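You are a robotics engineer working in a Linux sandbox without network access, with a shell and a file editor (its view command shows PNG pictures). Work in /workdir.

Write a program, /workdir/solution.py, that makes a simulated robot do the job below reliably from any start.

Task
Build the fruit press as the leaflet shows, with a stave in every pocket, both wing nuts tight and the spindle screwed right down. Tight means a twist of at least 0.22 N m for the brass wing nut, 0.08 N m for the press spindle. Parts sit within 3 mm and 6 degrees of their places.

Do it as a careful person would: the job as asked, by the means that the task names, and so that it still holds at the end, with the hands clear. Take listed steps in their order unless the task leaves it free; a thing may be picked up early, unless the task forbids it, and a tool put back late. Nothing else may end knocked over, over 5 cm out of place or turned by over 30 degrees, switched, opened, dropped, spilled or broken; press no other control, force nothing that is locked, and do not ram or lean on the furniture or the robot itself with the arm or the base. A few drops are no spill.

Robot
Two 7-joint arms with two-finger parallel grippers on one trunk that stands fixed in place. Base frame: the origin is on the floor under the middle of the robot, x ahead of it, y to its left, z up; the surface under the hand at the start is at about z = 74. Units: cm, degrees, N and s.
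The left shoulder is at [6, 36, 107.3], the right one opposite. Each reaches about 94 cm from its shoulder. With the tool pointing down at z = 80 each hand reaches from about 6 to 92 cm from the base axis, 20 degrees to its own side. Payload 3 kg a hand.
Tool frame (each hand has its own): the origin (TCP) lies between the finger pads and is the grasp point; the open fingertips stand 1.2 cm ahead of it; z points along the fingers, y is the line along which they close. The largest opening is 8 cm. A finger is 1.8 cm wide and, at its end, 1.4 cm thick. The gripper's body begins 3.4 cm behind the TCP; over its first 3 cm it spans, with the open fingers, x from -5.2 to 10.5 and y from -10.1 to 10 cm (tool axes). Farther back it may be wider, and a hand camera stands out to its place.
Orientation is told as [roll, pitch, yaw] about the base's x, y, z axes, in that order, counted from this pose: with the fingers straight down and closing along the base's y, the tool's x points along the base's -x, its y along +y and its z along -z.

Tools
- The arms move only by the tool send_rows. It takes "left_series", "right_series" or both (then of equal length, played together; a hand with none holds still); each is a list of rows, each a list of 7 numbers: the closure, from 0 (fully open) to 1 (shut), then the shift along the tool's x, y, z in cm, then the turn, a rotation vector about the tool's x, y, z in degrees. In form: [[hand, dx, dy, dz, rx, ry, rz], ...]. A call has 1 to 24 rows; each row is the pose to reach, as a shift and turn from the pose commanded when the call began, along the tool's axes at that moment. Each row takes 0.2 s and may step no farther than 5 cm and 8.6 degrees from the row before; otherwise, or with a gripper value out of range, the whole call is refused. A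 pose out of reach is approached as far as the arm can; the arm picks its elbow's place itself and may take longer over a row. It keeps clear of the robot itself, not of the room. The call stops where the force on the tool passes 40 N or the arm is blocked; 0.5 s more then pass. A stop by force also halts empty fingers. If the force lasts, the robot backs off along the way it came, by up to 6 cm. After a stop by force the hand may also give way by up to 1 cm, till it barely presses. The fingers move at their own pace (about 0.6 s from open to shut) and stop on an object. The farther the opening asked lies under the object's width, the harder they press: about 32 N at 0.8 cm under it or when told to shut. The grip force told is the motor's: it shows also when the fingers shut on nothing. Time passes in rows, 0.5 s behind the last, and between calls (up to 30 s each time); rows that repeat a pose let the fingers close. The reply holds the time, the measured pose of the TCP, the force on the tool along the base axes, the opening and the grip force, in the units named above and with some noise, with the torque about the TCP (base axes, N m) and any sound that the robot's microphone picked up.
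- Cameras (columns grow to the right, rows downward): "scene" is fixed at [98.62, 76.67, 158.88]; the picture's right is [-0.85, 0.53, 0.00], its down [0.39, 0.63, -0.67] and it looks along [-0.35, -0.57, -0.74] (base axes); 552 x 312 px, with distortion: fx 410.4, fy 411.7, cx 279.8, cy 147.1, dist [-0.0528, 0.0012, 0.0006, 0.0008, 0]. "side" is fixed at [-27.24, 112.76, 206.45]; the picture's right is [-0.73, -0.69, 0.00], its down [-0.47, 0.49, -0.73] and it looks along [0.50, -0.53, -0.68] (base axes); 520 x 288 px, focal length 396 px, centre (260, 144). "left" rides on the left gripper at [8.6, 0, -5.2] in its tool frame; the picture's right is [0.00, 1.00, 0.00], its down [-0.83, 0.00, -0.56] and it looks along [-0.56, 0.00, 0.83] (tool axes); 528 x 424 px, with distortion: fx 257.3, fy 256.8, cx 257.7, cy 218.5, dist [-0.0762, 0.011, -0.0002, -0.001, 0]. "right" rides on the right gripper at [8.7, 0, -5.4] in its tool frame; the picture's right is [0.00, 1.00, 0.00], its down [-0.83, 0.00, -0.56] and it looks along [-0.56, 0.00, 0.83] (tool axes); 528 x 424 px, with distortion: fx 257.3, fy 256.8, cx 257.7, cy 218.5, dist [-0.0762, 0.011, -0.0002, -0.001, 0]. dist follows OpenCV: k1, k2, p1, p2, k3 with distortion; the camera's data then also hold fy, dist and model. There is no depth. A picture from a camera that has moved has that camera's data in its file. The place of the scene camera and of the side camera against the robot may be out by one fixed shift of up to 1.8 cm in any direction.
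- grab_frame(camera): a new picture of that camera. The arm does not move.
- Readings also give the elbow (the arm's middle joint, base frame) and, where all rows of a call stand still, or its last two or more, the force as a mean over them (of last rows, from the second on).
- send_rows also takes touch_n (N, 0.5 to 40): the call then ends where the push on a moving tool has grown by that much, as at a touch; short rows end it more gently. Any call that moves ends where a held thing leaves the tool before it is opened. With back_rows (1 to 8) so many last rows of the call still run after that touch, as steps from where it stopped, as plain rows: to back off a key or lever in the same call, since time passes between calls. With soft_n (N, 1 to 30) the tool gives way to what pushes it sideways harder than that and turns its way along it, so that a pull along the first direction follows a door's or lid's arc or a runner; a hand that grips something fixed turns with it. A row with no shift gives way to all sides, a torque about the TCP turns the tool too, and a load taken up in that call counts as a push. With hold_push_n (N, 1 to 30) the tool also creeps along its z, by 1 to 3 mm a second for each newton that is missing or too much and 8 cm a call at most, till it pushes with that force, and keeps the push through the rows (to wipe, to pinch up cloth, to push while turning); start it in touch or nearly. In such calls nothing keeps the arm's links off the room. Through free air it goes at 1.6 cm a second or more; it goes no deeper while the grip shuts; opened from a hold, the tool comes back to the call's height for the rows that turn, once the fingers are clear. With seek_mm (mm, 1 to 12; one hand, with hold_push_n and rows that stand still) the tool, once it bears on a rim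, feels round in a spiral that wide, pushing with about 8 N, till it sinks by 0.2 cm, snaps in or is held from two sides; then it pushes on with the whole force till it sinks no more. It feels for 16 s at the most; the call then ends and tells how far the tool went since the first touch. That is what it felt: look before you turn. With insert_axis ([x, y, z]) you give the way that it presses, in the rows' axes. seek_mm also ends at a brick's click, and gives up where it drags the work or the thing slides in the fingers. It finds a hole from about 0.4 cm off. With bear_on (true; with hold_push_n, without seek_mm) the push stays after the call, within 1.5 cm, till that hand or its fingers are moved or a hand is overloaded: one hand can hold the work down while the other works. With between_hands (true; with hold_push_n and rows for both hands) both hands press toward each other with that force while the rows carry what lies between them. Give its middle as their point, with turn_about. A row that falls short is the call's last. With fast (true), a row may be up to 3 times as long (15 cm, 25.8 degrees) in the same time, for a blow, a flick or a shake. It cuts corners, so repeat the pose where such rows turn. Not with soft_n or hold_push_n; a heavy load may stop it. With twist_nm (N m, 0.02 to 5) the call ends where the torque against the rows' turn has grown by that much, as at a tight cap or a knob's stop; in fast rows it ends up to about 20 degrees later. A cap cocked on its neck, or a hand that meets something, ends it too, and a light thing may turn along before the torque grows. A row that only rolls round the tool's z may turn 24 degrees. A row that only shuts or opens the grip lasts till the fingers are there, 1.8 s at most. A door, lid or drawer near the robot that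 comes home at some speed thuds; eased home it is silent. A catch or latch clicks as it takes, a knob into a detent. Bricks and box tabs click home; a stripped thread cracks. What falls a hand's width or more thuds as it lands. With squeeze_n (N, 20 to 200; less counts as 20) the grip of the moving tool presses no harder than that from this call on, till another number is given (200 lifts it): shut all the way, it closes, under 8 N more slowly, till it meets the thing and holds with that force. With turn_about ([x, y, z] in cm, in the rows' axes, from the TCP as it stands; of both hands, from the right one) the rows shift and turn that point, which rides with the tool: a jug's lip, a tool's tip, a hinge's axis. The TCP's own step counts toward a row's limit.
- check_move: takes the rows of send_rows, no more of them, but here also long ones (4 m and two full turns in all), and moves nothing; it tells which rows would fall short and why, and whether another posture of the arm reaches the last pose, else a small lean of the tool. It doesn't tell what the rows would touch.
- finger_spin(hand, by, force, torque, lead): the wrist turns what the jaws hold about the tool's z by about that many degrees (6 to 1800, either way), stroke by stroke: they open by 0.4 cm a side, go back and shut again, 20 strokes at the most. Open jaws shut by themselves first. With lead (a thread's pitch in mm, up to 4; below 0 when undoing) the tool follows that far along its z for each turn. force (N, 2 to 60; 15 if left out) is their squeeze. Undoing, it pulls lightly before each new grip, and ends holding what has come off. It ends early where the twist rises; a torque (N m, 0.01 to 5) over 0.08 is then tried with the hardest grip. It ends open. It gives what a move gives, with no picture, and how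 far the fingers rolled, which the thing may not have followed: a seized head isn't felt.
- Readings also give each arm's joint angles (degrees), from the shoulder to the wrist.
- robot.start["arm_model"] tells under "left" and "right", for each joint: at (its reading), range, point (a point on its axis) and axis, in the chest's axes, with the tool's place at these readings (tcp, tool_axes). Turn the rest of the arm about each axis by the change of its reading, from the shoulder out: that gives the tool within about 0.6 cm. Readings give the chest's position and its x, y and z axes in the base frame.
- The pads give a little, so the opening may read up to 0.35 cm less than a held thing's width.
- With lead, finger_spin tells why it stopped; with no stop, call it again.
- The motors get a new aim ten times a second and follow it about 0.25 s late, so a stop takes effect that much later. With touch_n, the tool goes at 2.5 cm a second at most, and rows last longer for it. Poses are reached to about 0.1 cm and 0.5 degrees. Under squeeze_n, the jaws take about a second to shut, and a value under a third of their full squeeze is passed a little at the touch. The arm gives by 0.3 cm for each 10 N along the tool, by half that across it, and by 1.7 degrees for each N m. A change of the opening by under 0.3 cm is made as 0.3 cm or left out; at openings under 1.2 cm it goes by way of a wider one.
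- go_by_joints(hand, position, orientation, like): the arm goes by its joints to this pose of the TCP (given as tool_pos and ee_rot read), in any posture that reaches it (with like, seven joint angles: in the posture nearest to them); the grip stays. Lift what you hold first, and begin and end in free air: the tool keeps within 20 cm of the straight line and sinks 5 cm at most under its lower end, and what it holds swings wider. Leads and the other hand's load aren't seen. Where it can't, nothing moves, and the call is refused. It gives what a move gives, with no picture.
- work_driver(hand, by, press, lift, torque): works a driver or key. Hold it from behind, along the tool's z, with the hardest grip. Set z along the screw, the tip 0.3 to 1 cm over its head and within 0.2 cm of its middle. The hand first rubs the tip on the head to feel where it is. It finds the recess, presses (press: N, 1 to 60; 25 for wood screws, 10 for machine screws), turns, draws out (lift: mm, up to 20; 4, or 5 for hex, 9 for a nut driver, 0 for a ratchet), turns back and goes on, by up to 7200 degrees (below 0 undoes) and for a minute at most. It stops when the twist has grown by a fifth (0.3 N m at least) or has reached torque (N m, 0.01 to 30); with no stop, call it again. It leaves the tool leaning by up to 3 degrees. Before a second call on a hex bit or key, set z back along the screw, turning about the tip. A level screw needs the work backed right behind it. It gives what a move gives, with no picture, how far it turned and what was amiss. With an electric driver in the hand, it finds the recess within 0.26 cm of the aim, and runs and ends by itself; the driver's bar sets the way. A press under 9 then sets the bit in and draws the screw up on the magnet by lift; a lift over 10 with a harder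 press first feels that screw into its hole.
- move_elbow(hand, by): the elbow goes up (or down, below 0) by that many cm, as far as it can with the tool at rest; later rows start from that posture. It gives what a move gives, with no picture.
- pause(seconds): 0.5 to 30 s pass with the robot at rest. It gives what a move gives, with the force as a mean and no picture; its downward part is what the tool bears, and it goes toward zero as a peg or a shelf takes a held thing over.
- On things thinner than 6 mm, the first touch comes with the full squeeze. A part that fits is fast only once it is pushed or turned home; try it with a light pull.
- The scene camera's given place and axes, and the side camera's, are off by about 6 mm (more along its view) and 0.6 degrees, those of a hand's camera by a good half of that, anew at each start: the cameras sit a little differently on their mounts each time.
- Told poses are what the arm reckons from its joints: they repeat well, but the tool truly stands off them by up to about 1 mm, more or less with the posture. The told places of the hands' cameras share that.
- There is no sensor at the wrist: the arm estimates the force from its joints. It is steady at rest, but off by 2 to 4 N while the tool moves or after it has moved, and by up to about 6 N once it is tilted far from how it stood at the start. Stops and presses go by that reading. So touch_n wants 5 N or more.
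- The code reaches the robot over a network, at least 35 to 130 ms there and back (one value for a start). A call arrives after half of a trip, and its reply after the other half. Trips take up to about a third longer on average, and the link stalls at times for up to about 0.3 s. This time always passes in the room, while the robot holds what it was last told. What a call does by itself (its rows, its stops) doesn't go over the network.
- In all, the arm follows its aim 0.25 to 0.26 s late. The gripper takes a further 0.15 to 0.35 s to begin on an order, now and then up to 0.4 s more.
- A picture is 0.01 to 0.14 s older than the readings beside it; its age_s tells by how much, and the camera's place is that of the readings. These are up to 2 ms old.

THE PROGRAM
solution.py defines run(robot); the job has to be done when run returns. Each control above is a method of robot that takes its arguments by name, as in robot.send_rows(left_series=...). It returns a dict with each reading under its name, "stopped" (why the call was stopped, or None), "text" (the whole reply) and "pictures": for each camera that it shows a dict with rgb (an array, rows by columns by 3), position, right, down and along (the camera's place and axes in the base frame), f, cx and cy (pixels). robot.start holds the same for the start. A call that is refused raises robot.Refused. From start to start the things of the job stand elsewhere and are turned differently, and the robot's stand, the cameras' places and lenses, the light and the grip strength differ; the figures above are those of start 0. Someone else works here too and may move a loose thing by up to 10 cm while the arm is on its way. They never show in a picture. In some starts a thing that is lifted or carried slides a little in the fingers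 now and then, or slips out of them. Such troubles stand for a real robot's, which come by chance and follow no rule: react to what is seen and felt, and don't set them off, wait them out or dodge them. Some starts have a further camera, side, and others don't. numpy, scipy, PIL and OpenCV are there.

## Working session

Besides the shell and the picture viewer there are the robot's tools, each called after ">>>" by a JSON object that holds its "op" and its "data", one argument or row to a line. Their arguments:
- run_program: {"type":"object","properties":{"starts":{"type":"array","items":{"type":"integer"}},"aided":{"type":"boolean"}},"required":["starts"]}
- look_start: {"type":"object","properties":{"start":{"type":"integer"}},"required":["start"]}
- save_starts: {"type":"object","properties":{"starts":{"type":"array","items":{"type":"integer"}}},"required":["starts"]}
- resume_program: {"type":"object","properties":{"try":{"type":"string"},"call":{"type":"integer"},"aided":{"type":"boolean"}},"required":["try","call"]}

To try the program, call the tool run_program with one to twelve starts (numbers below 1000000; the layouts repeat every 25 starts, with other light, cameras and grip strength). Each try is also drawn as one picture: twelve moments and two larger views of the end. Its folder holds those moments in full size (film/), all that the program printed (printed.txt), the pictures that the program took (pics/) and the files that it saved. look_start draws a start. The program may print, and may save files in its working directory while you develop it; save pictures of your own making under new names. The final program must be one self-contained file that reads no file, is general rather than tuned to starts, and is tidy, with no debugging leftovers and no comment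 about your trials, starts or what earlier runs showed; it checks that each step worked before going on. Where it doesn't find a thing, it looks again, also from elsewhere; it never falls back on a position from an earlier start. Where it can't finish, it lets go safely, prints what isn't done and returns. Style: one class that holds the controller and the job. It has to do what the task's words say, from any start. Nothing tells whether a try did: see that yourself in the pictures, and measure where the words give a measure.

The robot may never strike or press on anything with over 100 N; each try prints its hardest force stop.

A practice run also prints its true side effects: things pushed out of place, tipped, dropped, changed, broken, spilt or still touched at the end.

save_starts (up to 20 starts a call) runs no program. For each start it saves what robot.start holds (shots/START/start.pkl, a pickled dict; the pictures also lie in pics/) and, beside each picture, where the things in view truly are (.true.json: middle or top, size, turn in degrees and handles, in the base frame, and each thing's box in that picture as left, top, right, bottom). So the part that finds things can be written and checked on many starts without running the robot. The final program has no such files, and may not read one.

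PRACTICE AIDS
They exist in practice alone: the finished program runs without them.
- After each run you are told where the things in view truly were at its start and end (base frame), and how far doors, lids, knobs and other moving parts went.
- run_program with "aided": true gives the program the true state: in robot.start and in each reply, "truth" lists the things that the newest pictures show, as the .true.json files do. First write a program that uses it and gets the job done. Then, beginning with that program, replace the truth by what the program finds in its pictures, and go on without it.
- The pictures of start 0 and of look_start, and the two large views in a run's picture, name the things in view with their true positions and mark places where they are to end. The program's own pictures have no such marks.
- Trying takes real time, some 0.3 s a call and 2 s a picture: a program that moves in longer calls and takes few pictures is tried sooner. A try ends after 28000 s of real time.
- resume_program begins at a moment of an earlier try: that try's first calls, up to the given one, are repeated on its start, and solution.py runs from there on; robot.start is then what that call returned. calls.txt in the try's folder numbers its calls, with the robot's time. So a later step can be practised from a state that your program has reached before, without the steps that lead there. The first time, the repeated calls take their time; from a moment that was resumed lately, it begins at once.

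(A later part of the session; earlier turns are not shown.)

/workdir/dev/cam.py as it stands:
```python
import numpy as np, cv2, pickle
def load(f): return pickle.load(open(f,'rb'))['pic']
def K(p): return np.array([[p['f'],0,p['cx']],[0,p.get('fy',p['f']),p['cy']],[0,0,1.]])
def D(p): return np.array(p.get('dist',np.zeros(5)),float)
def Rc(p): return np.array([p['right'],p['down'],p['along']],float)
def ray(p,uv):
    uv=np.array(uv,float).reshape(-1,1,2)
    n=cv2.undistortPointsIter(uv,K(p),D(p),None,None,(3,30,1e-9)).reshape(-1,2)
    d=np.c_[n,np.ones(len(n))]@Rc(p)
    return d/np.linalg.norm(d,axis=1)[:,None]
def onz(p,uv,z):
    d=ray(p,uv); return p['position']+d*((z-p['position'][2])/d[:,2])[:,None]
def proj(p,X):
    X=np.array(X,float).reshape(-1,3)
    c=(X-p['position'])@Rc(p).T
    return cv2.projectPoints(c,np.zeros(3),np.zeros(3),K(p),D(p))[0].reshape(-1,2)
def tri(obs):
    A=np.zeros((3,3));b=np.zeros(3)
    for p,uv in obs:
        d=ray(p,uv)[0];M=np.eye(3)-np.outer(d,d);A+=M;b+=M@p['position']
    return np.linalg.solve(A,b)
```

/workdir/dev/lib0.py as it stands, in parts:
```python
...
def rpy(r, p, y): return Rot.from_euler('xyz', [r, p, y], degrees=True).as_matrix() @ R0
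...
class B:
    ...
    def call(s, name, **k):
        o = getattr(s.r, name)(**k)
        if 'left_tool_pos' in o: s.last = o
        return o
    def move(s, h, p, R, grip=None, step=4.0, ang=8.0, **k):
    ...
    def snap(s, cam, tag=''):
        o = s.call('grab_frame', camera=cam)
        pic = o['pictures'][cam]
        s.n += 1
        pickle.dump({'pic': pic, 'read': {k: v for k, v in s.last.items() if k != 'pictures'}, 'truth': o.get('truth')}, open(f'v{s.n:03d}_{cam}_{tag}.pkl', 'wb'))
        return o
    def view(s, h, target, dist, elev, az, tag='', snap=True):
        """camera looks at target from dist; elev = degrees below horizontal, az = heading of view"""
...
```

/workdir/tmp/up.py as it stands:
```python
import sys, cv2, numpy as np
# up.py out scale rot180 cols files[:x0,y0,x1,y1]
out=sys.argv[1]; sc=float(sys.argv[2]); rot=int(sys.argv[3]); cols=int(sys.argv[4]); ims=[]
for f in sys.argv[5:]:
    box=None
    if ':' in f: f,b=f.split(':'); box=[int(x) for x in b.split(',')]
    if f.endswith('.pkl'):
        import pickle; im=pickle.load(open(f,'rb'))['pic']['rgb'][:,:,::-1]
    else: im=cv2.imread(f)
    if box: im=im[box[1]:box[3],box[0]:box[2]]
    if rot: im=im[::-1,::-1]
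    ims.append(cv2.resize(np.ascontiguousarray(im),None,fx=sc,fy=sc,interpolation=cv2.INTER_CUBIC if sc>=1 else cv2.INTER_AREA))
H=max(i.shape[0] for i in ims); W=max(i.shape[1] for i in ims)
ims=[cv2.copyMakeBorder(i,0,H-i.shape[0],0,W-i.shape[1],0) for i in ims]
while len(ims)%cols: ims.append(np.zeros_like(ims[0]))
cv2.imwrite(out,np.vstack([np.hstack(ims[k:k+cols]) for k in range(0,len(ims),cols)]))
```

View /workdir/tmp/a.png

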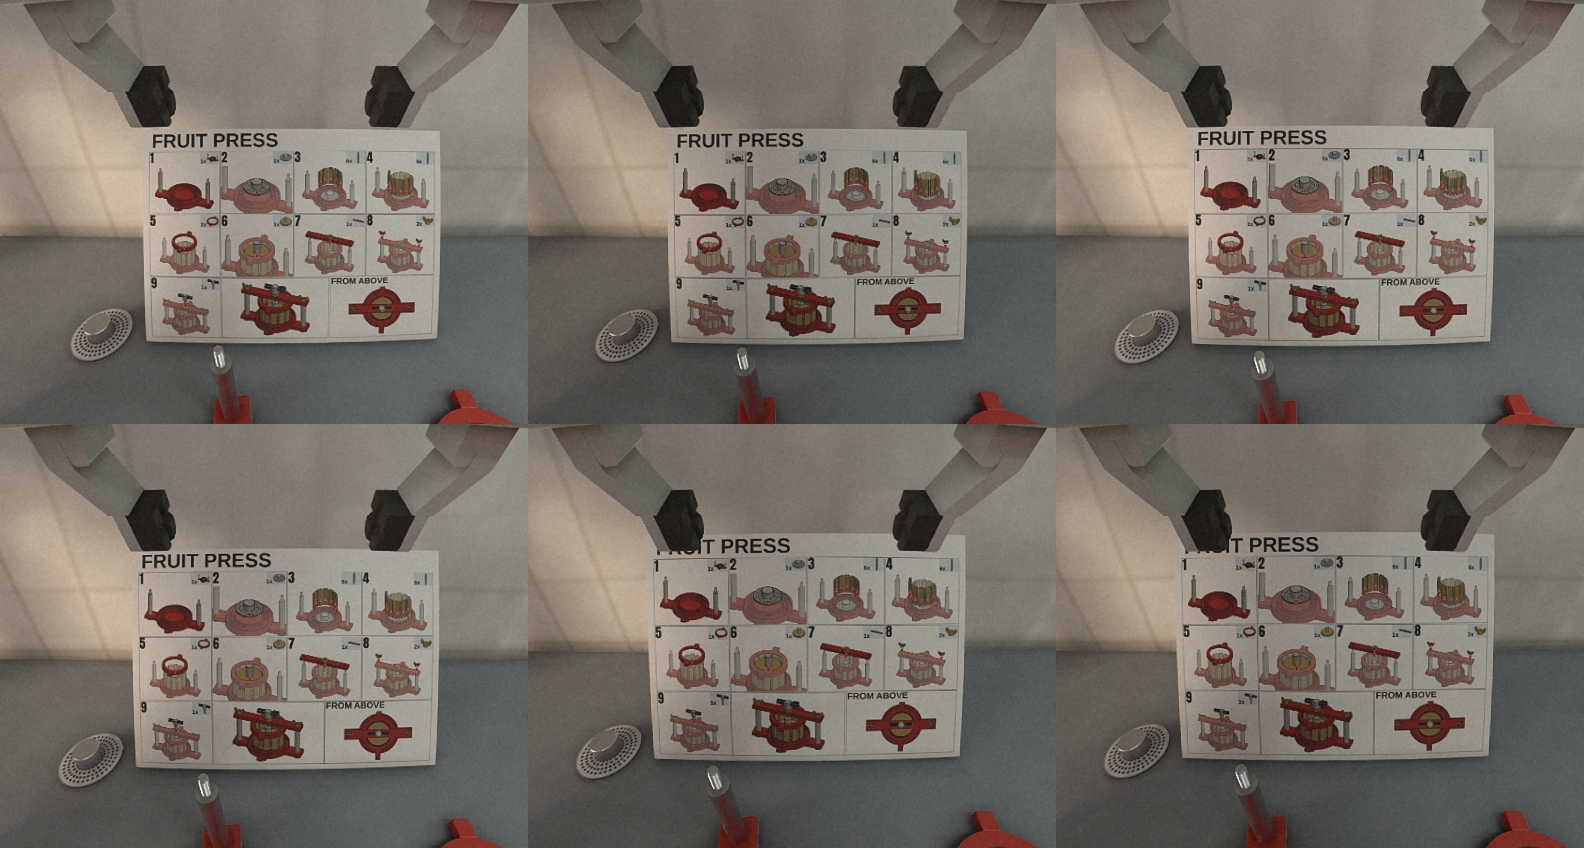

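```bash
cd /workdir; ls runs/004_start0/*.pkl | tr '\n' ' '; python3 tmp/up.py tmp/a.png 1.7 1 4 $(for i in 07 08 09 10 11 12 13; do echo runs/004_start0/v0${i}_*.pkl; done | sed 's/$/:140,90,380,330/');  python3 tmp/up.py tmp/b.png 1.0 1 3 runs/004_start0/v01[4-9]*.pkl  runs/004_start0/v02[0-2]*.pkl
```

```text
runs/004_start0/v001_right_leaf.pkl runs/004_start0/v002_right_leaf.pkl runs/004_start0/v003_right_leaf.pkl runs/004_start0/v004_right_leaf.pkl runs/004_start0/v005_right_leaf.pkl runs/004_start0/v006_right_leaf.pkl runs/004_start0/v007_right_spindle.pkl runs/004_start0/v008_right_spindle.pkl runs/004_start0/v009_right_spindle.pkl runs/004_start0/v010_right_spindle.pkl runs/004_start0/v011_right_nut.pkl runs/004_start0/v012_right_nut.pkl runs/004_start0/v013_right_nut.pkl runs/004_start0/v014_right_hoop.pkl runs/004_start0/v015_right_hoop.pkl runs/004_start0/v016_right_beam.pkl runs/004_start0/v017_right_beam.pkl runs/004_start0/v018_left_pan.pkl runs/004_start0/v019_left_pan.pkl runs/004_start0/v020_left_pan.pkl runs/004_start0/v021_left_pan.pkl runs/004_start0/v022_left_rack.pkl runs/004_start0/v023_left_rack.pkl runs/004_start0/v024_left_rack.pkl runs/004_start0/v025_left_pp.pkl runs/004_start0/v026_left_pp.pkl runs/004_start0/v027_left_drain.pkl 
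```

View /workdir/tmp/a.png

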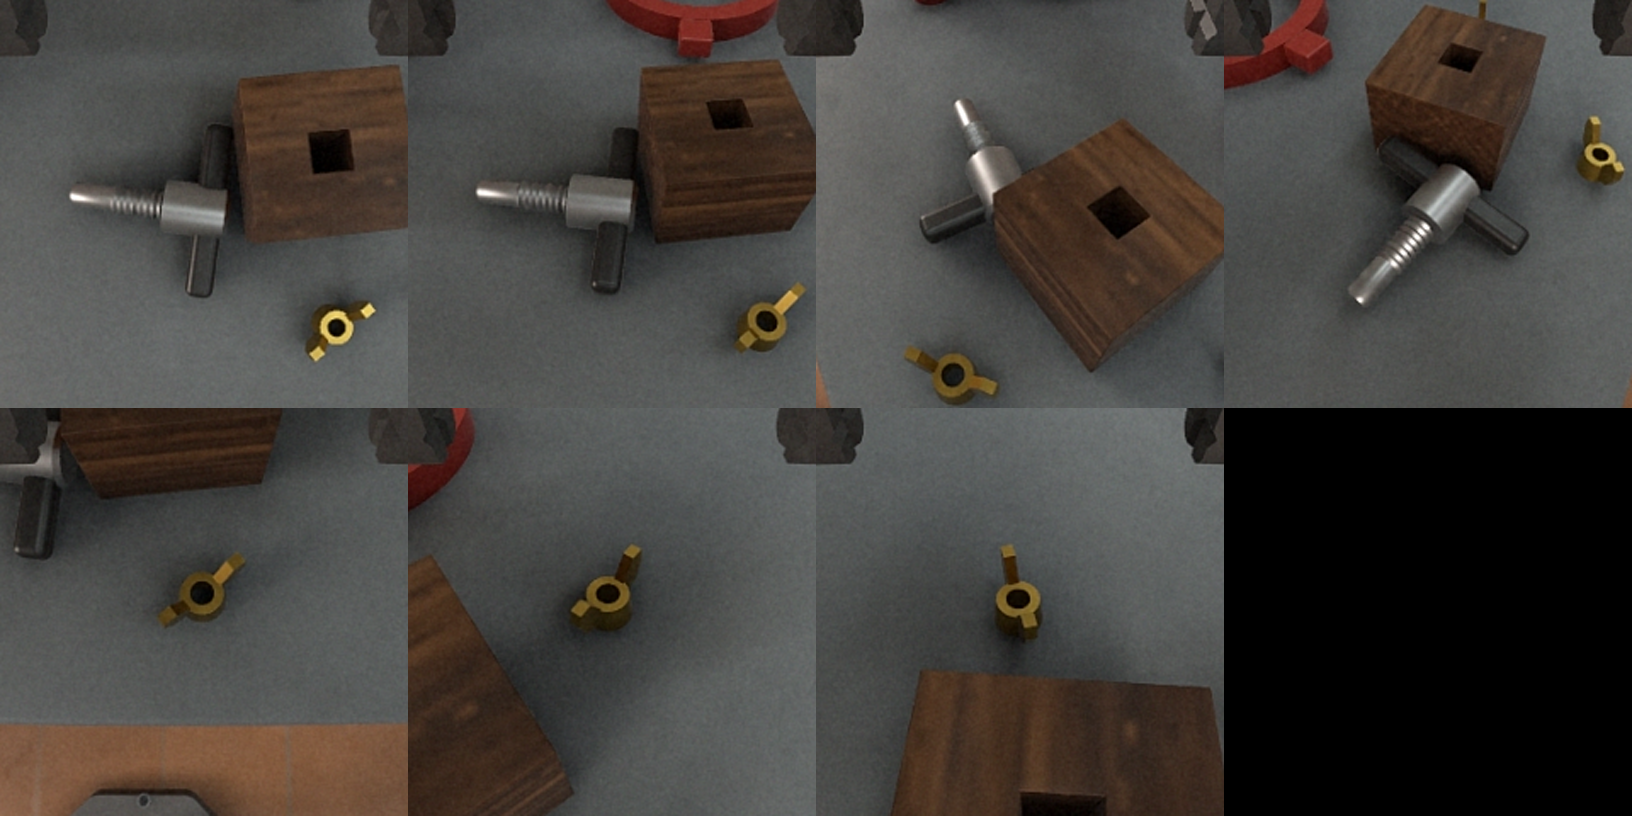

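View /workdir/tmp/b.png

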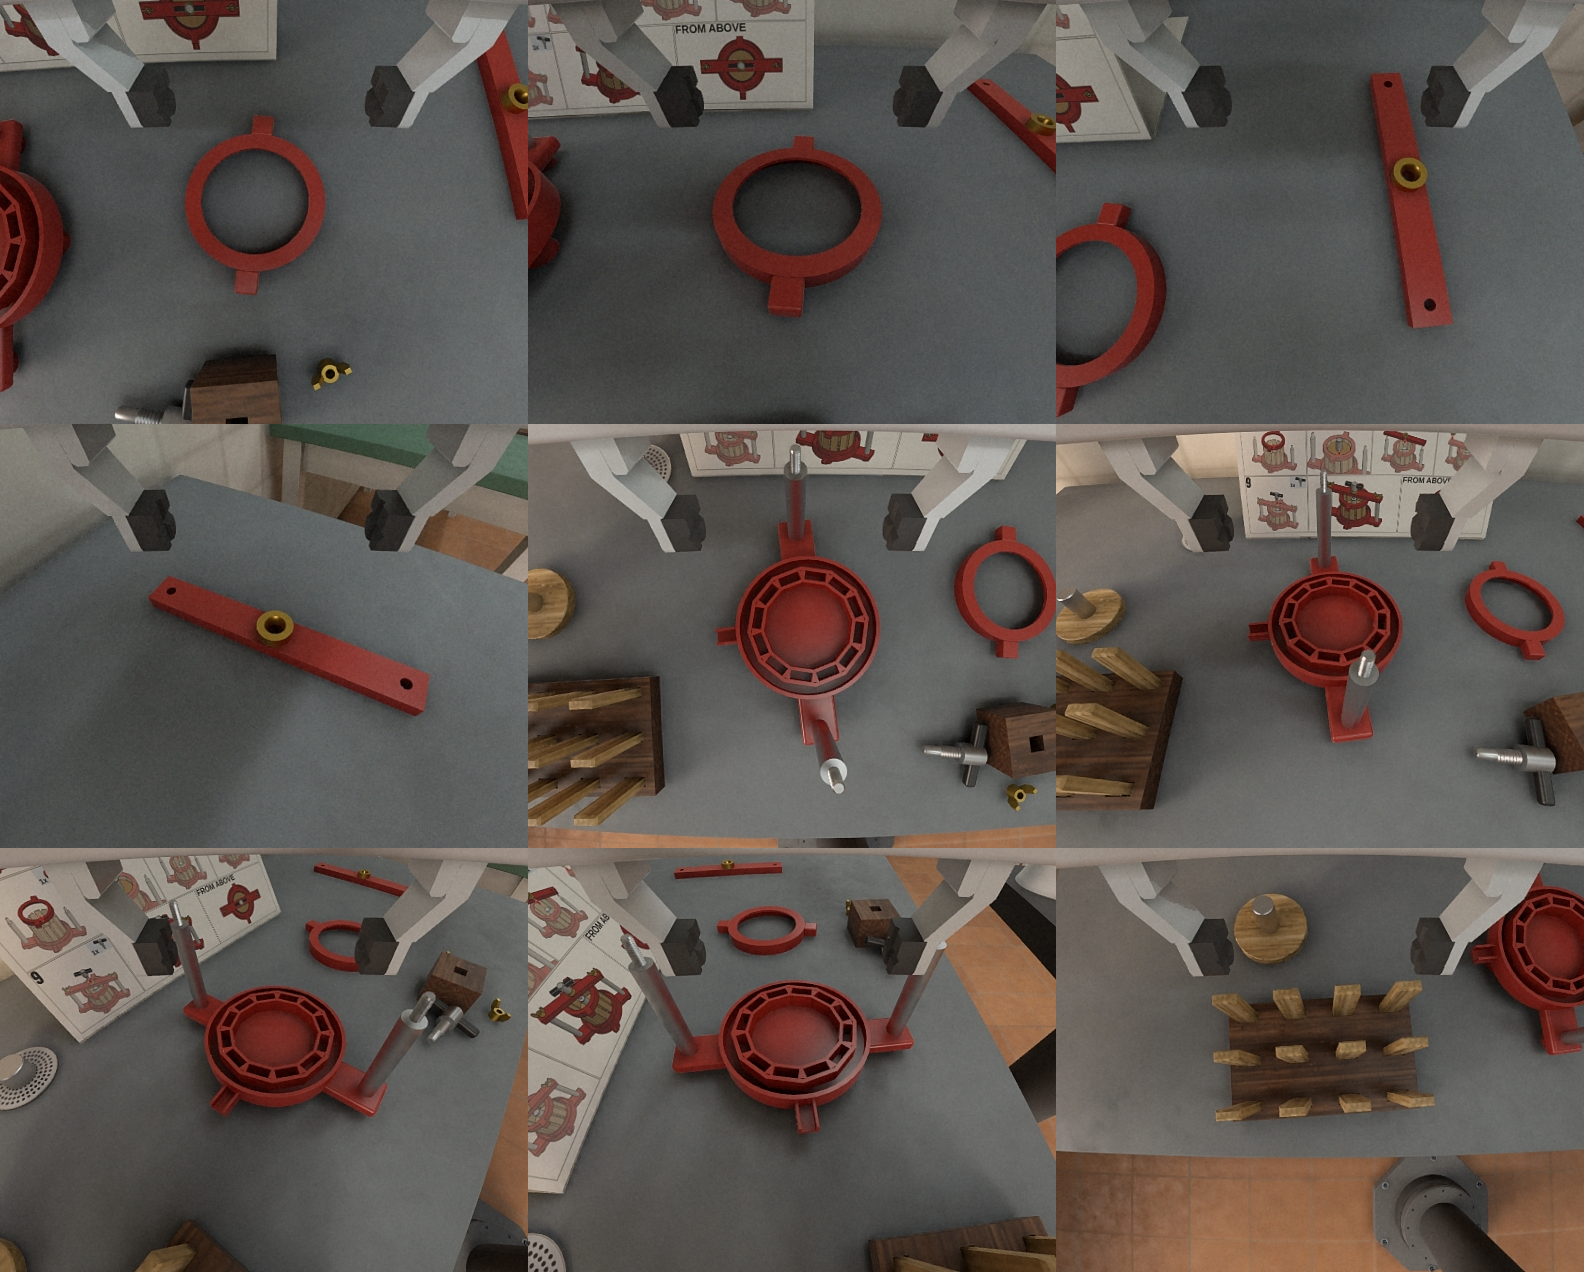

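```bash
cd /workdir; R=runs/004_start0; python3 tmp/up.py tmp/a.png 2.6 0 2 $R/v018*.pkl:130,30,380,280 $R/v021*.pkl:120,120,440,370 $R/v023*.pkl:100,70,420,320 $R/v024*.pkl:100,70,420,320; python3 tmp/up.py tmp/b.png 3 1 3 $R/v025*.pkl:170,130,350,310 $R/v026*.pkl:170,130,350,310 $R/v027*.pkl:150,130,330,310
```

```text
Traceback (most recent call last):
  File "/workdir/tmp/up.py", line 8, in <module>
    import pickle; im=pickle.load(open(f,'rb'))['pic']['rgb'][:,:,::-1]
                                  ~~~~^^^^^^^^
FileNotFoundError: [Errno 2] No such file or directory: 'runs/004_start0/v018*.pkl'
Traceback (most recent call last):
  File "/workdir/tmp/up.py", line 8, in <module>
    import pickle; im=pickle.load(open(f,'rb'))['pic']['rgb'][:,:,::-1]
                                  ~~~~^^^^^^^^
FileNotFoundError: [Errno 2] No such file or directory: 'runs/004_start0/v025*.pkl'
```

View /workdir/tmp/a.png

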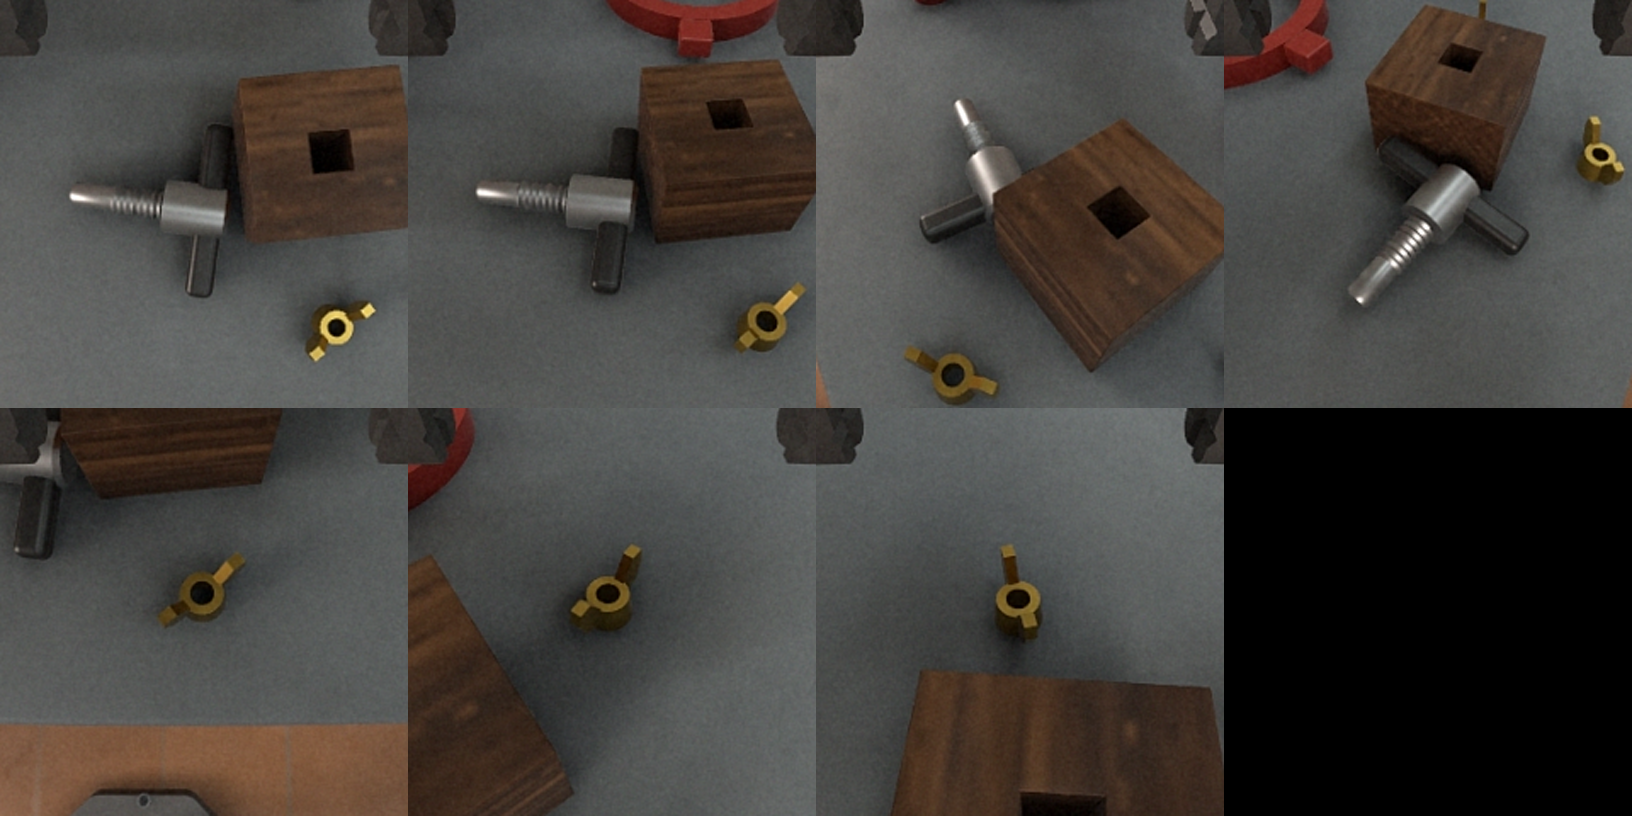

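View /workdir/tmp/b.png

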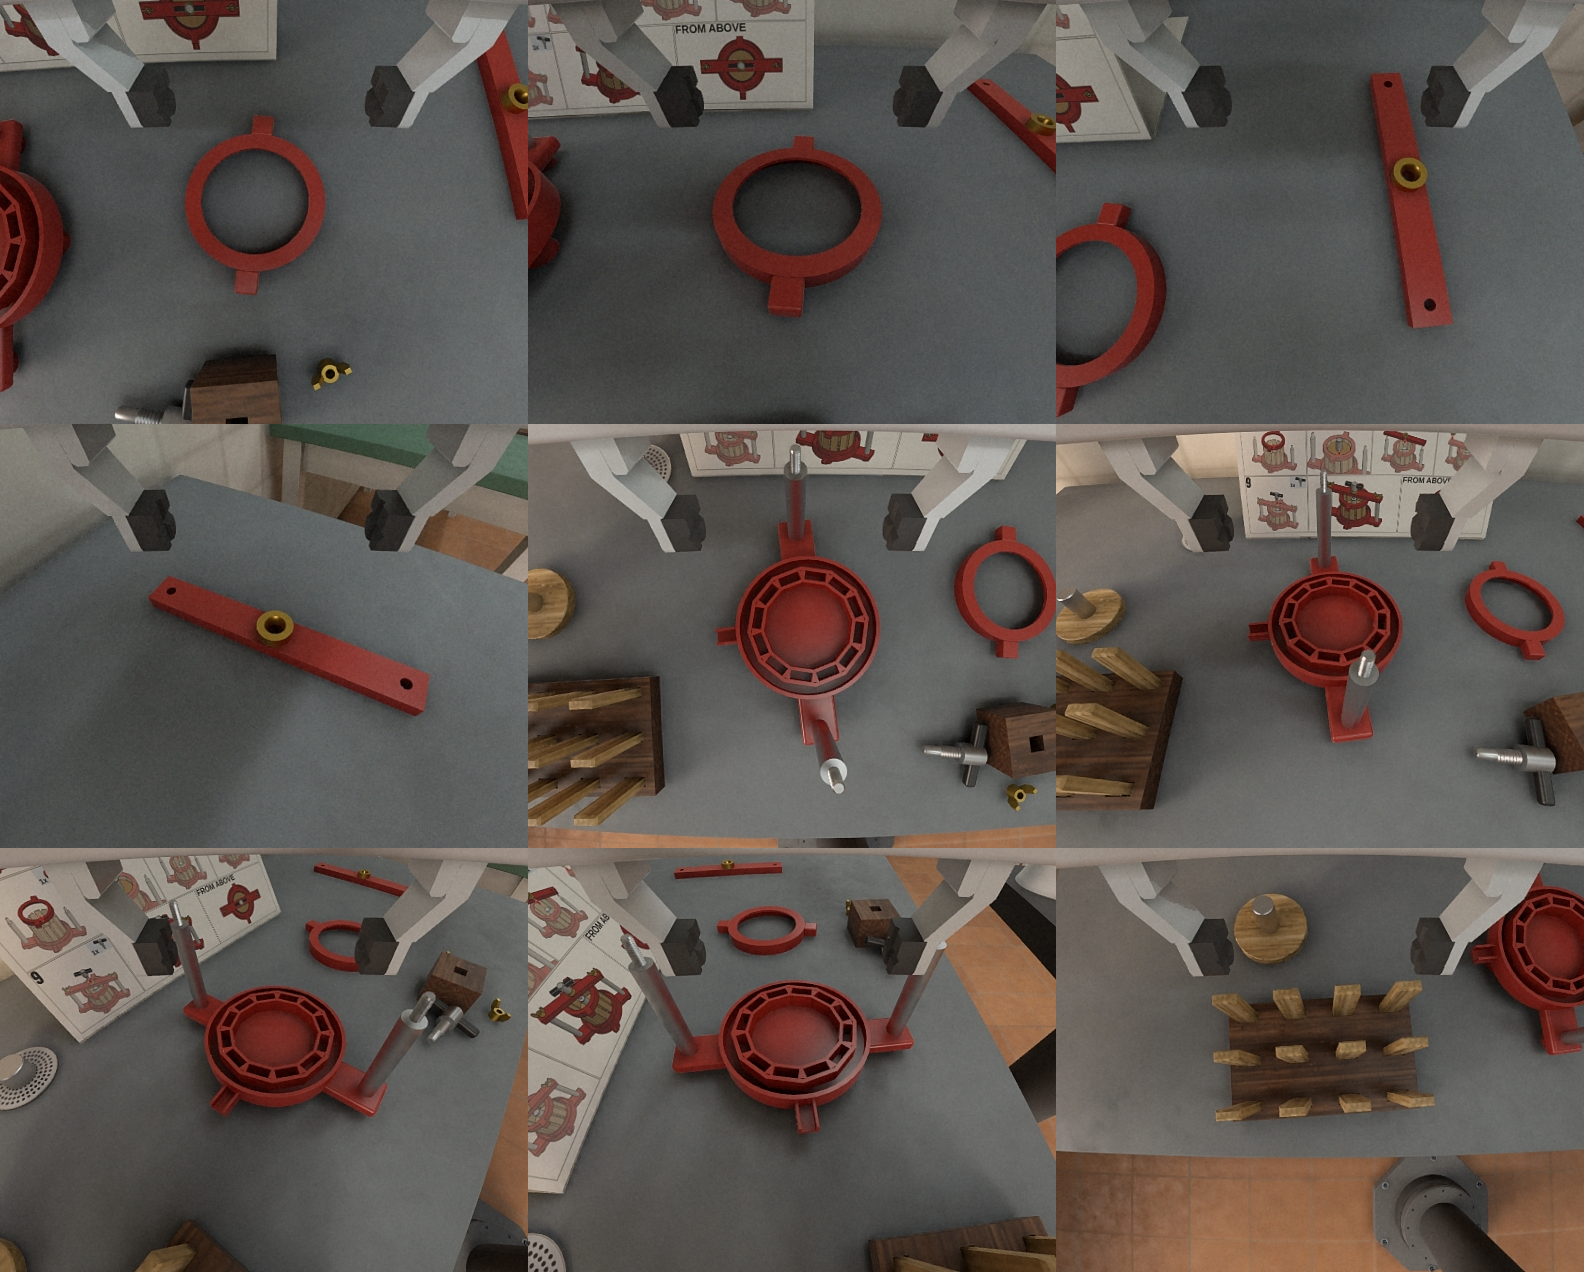

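```bash
cd /workdir; sed -i "s/    if f.endswith('.pkl'):/    import glob; f=sorted(glob.glob(f))[0]\n    if f.endswith('.pkl'):/" tmp/up.py; R=runs/004_start0; python3 tmp/up.py tmp/a.png 2.4 0 2 $R/v018*.pkl:130,100,380,340 $R/v021*.pkl:120,120,440,360 $R/v023*.pkl:100,70,420,310 $R/v024*.pkl:100,70,420,310; python3 tmp/up.py tmp/b.png 2.6 1 3 $R/v025*.pkl:170,130,350,310 $R/v026*.pkl:170,130,350,310 $R/v027*.pkl:150,130,330,310
```

```text
(no output)
```

View /workdir/tmp/a.png

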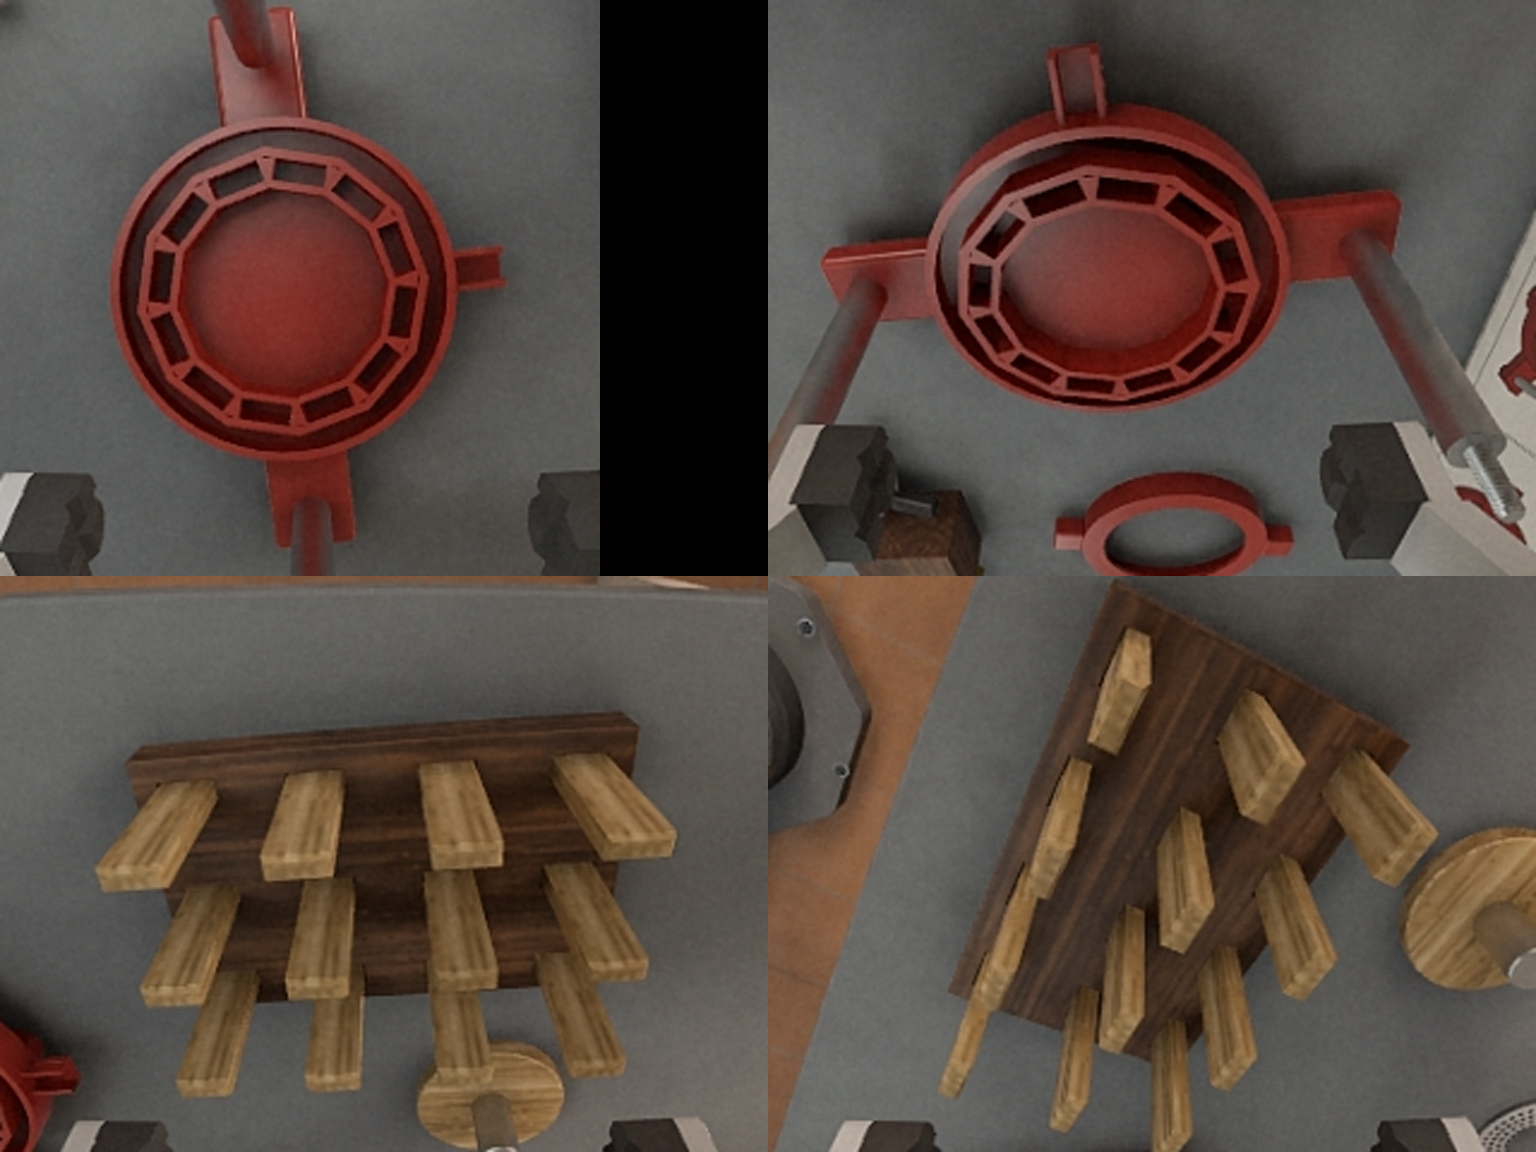

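View /workdir/tmp/b.png

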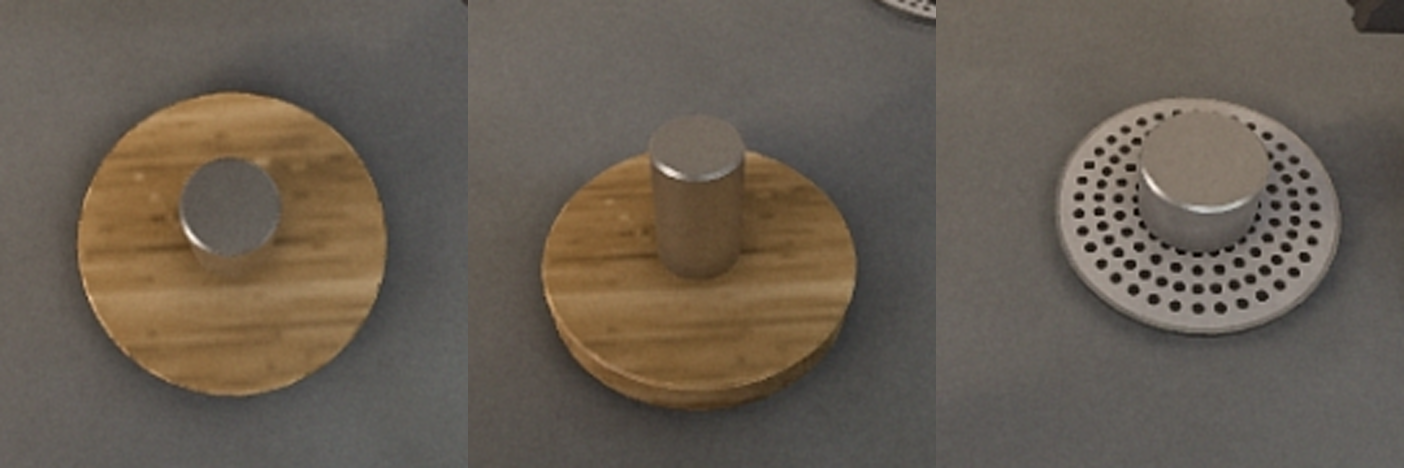

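```bash
cd /workdir; cat >> dev/cam.py <<'E'
def rect(p,c,z,half,res=0.02,yaw=0):
    n=int(2*half/res); g=(np.arange(n)-n/2)*res
    a=np.radians(yaw); ex=np.array([np.cos(a),np.sin(a),0]); ey=np.array([-np.sin(a),np.cos(a),0])
    X=np.array([c[0],c[1],z])+g[None,:,None]*ex-g[:,None,None]*ey
    uv=proj(p,X.reshape(-1,3)).reshape(n,n,2).astype(np.float32)
    return cv2.remap(p['rgb'][:,:,::-1].copy(),uv[...,0],uv[...,1],cv2.INTER_CUBIC)
E
python3 - <<'E'
import sys,glob; sys.path.insert(0,'dev')
from cam import *
P={i:load(glob.glob(f'runs/004_start0/v{i:03d}*')[0]) for i in range(1,28)}
def u(x,y,ox=0,oy=0,s=1): return (527-(x-ox)/s,423-(y-oy)/s)
# stud tips, post shoulders
print('tip near',tri([(P[18],u(838,789,528,424)),(P[19],u(1368,655,1056,424)),(P[20],u(428,996,0,848))]))
print('tip far',tri([(P[18],u(796,449,528,424)),(P[20],u(174,903,0,848)),(P[21],u(628,939,528,848))]))
print('shoulder near',tri([(P[18],u(833,771,528,424)),(P[19],u(1363,679,1056,424)),(P[20],u(416,1021,0,848))]))
print('centre',tri([(P[18],u(807,626,528,424)),(P[19],u(1335,621,1056,424)),(P[20],u(275,1038,0,848)),(P[21],u(793,1034,528,848))]))
print('hoop',tri([(P[14],u(255,200)),(P[15],u(797,213,528,0))]))
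print('beam holes',tri([(P[16],u(1388,84,1056)),(P[17],u(171,590,0,424))]),tri([(P[16],u(1430,304,1056)),(P[17],u(406,684,0,424))]),tri([(P[16],u(1410,172,1056)),(P[17],u(275,625,0,424))]))
def w(x,y,k): return (379-(x-408*(k%4))/1.7,329-(y-408*(k//4))/1.7)
print('spindle tip',tri([(P[7],w(70,192,0)),(P[8],w(476,188,1)),(P[9],w(960,100,2)),(P[10],w(1355,302,3))]))
print('handle end',tri([(P[7],w(199,293,0)),(P[8],w(604,288,1)),(P[9],w(925,229,2)),(P[10],w(1522,243,3))]))
print('block hole',tri([(P[7],w(331,151,0)),(P[8],w(729,114,1)),(P[9],w(1119,212,2)),(P[10],w(1461,58,3))]))
print('nut top',tri([(P[7],w(336,327,0)),(P[8],w(767,320,1)),(P[9],w(953,373,2)),(P[11],w(202,593,4))]))
print('wing',tri([(P[7],w(367,310,0)),(P[8],w(799,289,1)),(P[9],w(992,387,2)),(P[11],w(238,561,4))]),tri([(P[7],w(317,353,0)),(P[8],w(747,340,1)),(P[9],w(912,354,2)),(P[11],w(167,617,4))]))
E
```

```text
tip near [57.53004819 12.34919637 88.9979123 ]
tip far [78.24746276 14.71939841 88.96522647]
shoulder near [57.32046011 12.26123075 86.6641508 ]
centre [67.95227382 13.50961866 77.59420652]
hoop [ 72.87271725 -11.6748966   73.72334   ]
beam holes [ 94.19518612 -38.44653284  75.74065984] [ 72.52799643 -39.85012085  75.76500487] [ 83.28076454 -39.05896162  76.87725834]
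spindle tip [53.75084796  0.15803245 75.61866974]
handle end [49.20167224 -5.68366529 75.05531366]
block hole [ 55.04415459 -10.75777095  78.99157301]
nut top [ 47.7266309  -11.88425216  75.35517292]
wing [ 48.66026588 -13.08399043  76.09333512] [ 46.78690606 -10.7776457   76.12161333]
```

```bash
cd /workdir; cat >> dev/lib0.py <<'E'
    def st(s, h, tag=''):
        l = s.last
        print(tag, 't', l['clock'], 'pos', l[h+'_tool_pos'], 'rot', l[h+'_ee_rot'], 'F', l[h+'_contact_force'], 'M', l[h+'_torque'], 'gap', l[h+'_finger_gap'], 'ff', l[h+'_finger_force'], 'stop', l['stopped'], [x for x in l['text'].split('\n') if ':' not in x or 'sound' in x or 'heard' in x])
    def hold(s, h, grip=None, n=1, **k):
        if grip is not None: s.grip[h] = grip
        return s.call('send_rows', **{h + '_series': [[s.grip[h], 0, 0, 0, 0, 0, 0]] * n}, **k)
E
cat > dev/e1.py <<'E'
def run(robot):
    b = B(robot)
    # look at the right gripper with the left camera
    b.move('right', (55,-5,100), rpy(0,0,0))
    b.view('left', (55,-5,105), 36, 10, -90, 'gripL')
    b.move('right', (55,-5,100), rpy(0,0,90)); b.snap('left','gripL90')
    b.hold('right', 0.8); b.snap('left','gripL90c'); b.snap('right','closed')
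    b.move('right', (55,-5,100), rpy(0,0,45), grip=0); b.snap('left','gripL45')
    b.move('right', (55,-5,100), rpy(0,0,0))
    b.move('right', (50,-35,104), rpy(0,0,0))
    b.move('left', (50,30,104), rpy(0,0,0))
    for el,az,d in [(85,0,24),(56,0,28),(70,-45,24),(56,-90,22),(80,-90,20),(80,-135,24),(60,-135,28),(60,45,28),(85,90,20),(56,90,24)]:
        b.view('left', (67.9,13.5,77.7), d, el, az, 'pan')
    b.move('left', (57.4,12.3,100), rpy(0,0,0))
    b.move('left', (57.4,12.3,92), rpy(0,0,0), grip=0.4); b.st('left'); b.snap('left','post')
    b.move('left', (57.4,12.3,86.8), rpy(0,0,0), touch_n=10); b.st('left'); b.snap('left','post')
    b.hold('left', 1.0); b.st('left','closed')
    print(b.last['text'])
    for dx in (0.5,1,2,4,6):
        b.move('left', (57.4-dx,12.3,86.8), rpy(0,0,0), step=0.5); b.st('left','drag')
    b.snap('scene','drag')
    for dz in (0.3,0.6,1.0):
        b.move('left', (57.4-6,12.3,86.8+dz), rpy(0,0,0), step=0.5); b.st('left','lift')
    b.move('left', (57.4-6,12.3,86.8), rpy(0,0,0), step=0.5); b.st('left','down')
    for k in (5,10,20,35):
        b.move('left', (57.4-6,12.3,86.8), rpy(0,0,k), ang=2); b.st('left','turn')
    b.hold('left', 0.4)
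    b.move('left', (57.4-6,12.3,100), rpy(0,0,35))
E
cat dev/lib0.py dev/e1.py > solution.py
```

```text
(no output)
```

>>> {"op": "run_program", "data": {
  "starts": [0]
}}

```text
start 0: the program ran to its end; ended at 65 s after 55 calls; force stops 0; side effects: none; picture: runs/005_start0/film.png
truly, at the start (base frame, cm): press pan middle [67.7, 14.7, 81.7], turned -173.0 degrees; drain plate middle [89.2, 35.8, 75.3], turned 173.0 degrees; beech stave middle [49.4, 49.0, 79.0], turned -86.0 degrees; beech stave middle [49.7, 43.6, 79.0], turned -86.0 degrees; beech stave middle [50.1, 38.2, 79.0], turned -86.0 degrees; beech stave middle [50.5, 32.8, 79.0], turned -86.0 degrees; beech stave middle [54.4, 49.3, 79.0], turned -86.0 degrees; beech stave middle [54.7, 43.9, 79.0], turned -86.0 degrees; beech stave middle [55.1, 38.6, 79.0], turned -86.0 degrees; beech stave middle [55.5, 33.2, 79.0], turned -86.0 degrees; beech stave middle [59.3, 49.7, 79.0], turned -86.0 degrees; beech stave middle [59.7, 44.3, 79.0], turned -86.0 degrees; beech stave middle [60.1, 38.9, 79.0], turned -86.0 degrees; beech stave middle [60.5, 33.5, 79.0], turned -86.0 degrees; red hoop middle [72.5, -11.6, 74.8], turned -95.0 degrees; pressure plate middle [71.2, 47.6, 76.7], turned -87.0 degrees
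truly, at the end (base frame, cm): press pan middle [62.9, 14.4, 81.7], turned -176.0 degrees; drain plate middle [89.2, 35.8, 75.3], turned 173.0 degrees; beech stave middle [49.4, 49.0, 79.0], turned -86.0 degrees; beech stave middle [49.7, 43.6, 79.0], turned -86.0 degrees; beech stave middle [50.1, 38.2, 79.0], turned -86.0 degrees; beech stave middle [50.5, 32.8, 79.0], turned -86.0 degrees; beech stave middle [54.4, 49.3, 79.0], turned -86.0 degrees; beech stave middle [54.7, 43.9, 79.0], turned -86.0 degrees; beech stave middle [55.1, 38.6, 79.0], turned -86.0 degrees; beech stave middle [55.5, 33.2, 79.0], turned -86.0 degrees; beech stave middle [59.3, 49.7, 79.0], turned -86.0 degrees; beech stave middle [59.7, 44.3, 79.0], turned -86.0 degrees; beech stave middle [60.1, 38.9, 79.0], turned -86.0 degrees; beech stave middle [60.5, 33.5, 79.0], turned -86.0 degrees; red hoop middle [72.5, -11.6, 74.8], turned -95.0 degrees; pressure plate middle [71.2, 47.6, 76.7], turned -87.0 degrees
ol_pos: [57.41, 12.2, 86.74]
left_ee_rot: [0.0, -0.1, -0.2]
left_contact_force: [-0.3, -2.0, 1.3]
left_mean force: [-0.21, -1.42, 1.22]
left_torque: [0.26, 0.1, 0.11]
left_finger_gap: 1.78
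left_finger_force: 31.9
left_joint angles: [23.8, 20.6, 1.0, 123.9, -0.7, 35.4, 25.1]
left_elbow: [23.2, 28.3, 134.01]
right_tool_pos: [49.98, -35.01, 103.99]
right_ee_rot: [0.0, -0.1, 0.1]
right_contact_force: [0.2, -1.2, -0.1]
right_mean force: [0.17, -1.2, -0.12]
right_torque: [0.09, -0.02, 0.02]
right_finger_gap: 8.0
right_finger_force: 0.1
right_joint angles: [14.3, -16.8, -12.6, 141.4, -4.4, 55.0, 4.7]
right_elbow: [5.09, -38.11, 139.9]
left joints allow a turn about the tool's z of: [270.0, -130.0]
chest position: [0.01, -0.01, 107.29]
chest axes: [[1.0, 0.0, 0.0], [0.0, 1.0, 0.0], [0.0, 0.0, 1.0]]
drag t 48.1 pos [57.38, 12.23, 86.78] rot [0.0, -0.4, -0.2] F [12.7, -4.0, 1.2] M [-0.02, 0.03, -0.01] gap 1.78 ff 32.0 stop None []
drag t 48.8 pos [57.02, 12.34, 86.76] rot [0.0, -0.6, 0.1] F [15.5, -0.4, 0.7] M [-0.21, -0.04, 0.02] gap 1.78 ff 32.1 stop None []
drag t 49.8 pos [55.87, 12.42, 86.68] rot [0.0, -0.4, 0.1] F [14.6, -0.8, -0.6] M [-0.05, 0.06, -0.06] gap 1.79 ff 32.3 stop None []
drag t 51.1 pos [53.96, 12.43, 86.67] rot [0.0, -0.4, 0.2] F [14.4, 2.2, -0.3] M [-0.01, 0.09, 0.13] gap 1.78 ff 31.6 stop None []
drag t 52.5 pos [51.84, 12.41, 86.61] rot [0.0, -0.2, 0.2] F [14.2, 1.0, -0.4] M [0.12, 0.15, -0.02] gap 1.78 ff 32.2 stop None []
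lift t 53.2 pos [51.57, 12.4, 86.61] rot [0.0, 0.1, 0.1] F [11.0, 0.4, -5.7] M [-0.08, 0.24, -0.04] gap 1.78 ff 32.0 stop None []
lift t 54.0 pos [51.43, 12.4, 86.61] rot [0.0, 0.3, 0.0] F [8.2, -1.0, -8.8] M [-0.03, 0.36, -0.16] gap 1.78 ff 32.1 stop None []
lift t 54.7 pos [51.36, 12.4, 86.91] rot [0.1, 0.6, 0.0] F [7.0, -1.2, -12.9] M [0.05, 0.33, -0.08] gap 1.79 ff 32.5 stop None []
down t 55.7 pos [51.21, 12.34, 86.66] rot [0.0, 0.2, 0.0] F [-5.1, 2.7, -0.2] M [0.14, 0.32, 0.11] gap 1.78 ff 31.9 stop None []
turn t 56.8 pos [51.25, 12.26, 86.64] rot [0.0, 0.2, 4.7] F [-6.5, -0.4, 1.0] M [0.4, 0.17, -0.01] gap 1.79 ff 31.8 stop None []
turn t 58.2 pos [51.33, 12.2, 86.64] rot [0.0, 0.0, 9.9] F [-2.9, -2.8, 0.3] M [0.07, 0.23, -0.07] gap 1.78 ff 31.4 stop None []
turn t 60.0 pos [51.37, 12.11, 86.65] rot [0.0, -0.1, 19.1] F [-2.6, -5.0, 0.6] M [0.0, 0.1, -0.27] gap 1.78 ff 32.2 stop None []
turn t 62.1 pos [51.48, 12.05, 86.68] rot [0.0, -0.2, 34.8] F [-1.2, -6.2, -0.4] M [0.06, 0.22, 0.0] gap 1.77 ff 31.6 stop None []
```

```bash
cd /workdir; R=runs/005_start0; ls $R/*.pkl | xargs -n1 basename | tr '\n' ' '; python3 tmp/up.py tmp/a.png 1.5 1 3 $R/v001*:90,80,440,380 $R/v002*:90,80,440,380 $R/v005*:90,80,440,380 $R/v003*:90,80,440,380 $R/v004*:90,124,440,424 $R/v017*:90,124,440,424
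```

```text
v001_left_gripL.pkl v002_left_gripL90.pkl v003_left_gripL90c.pkl v004_right_closed.pkl v005_left_gripL45.pkl v006_left_pan.pkl v007_left_pan.pkl v008_left_pan.pkl v009_left_pan.pkl v010_left_pan.pkl v011_left_pan.pkl v012_left_pan.pkl v013_left_pan.pkl v014_left_pan.pkl v015_left_pan.pkl v016_left_post.pkl v017_left_post.pkl v018_scene_drag.pkl 
```

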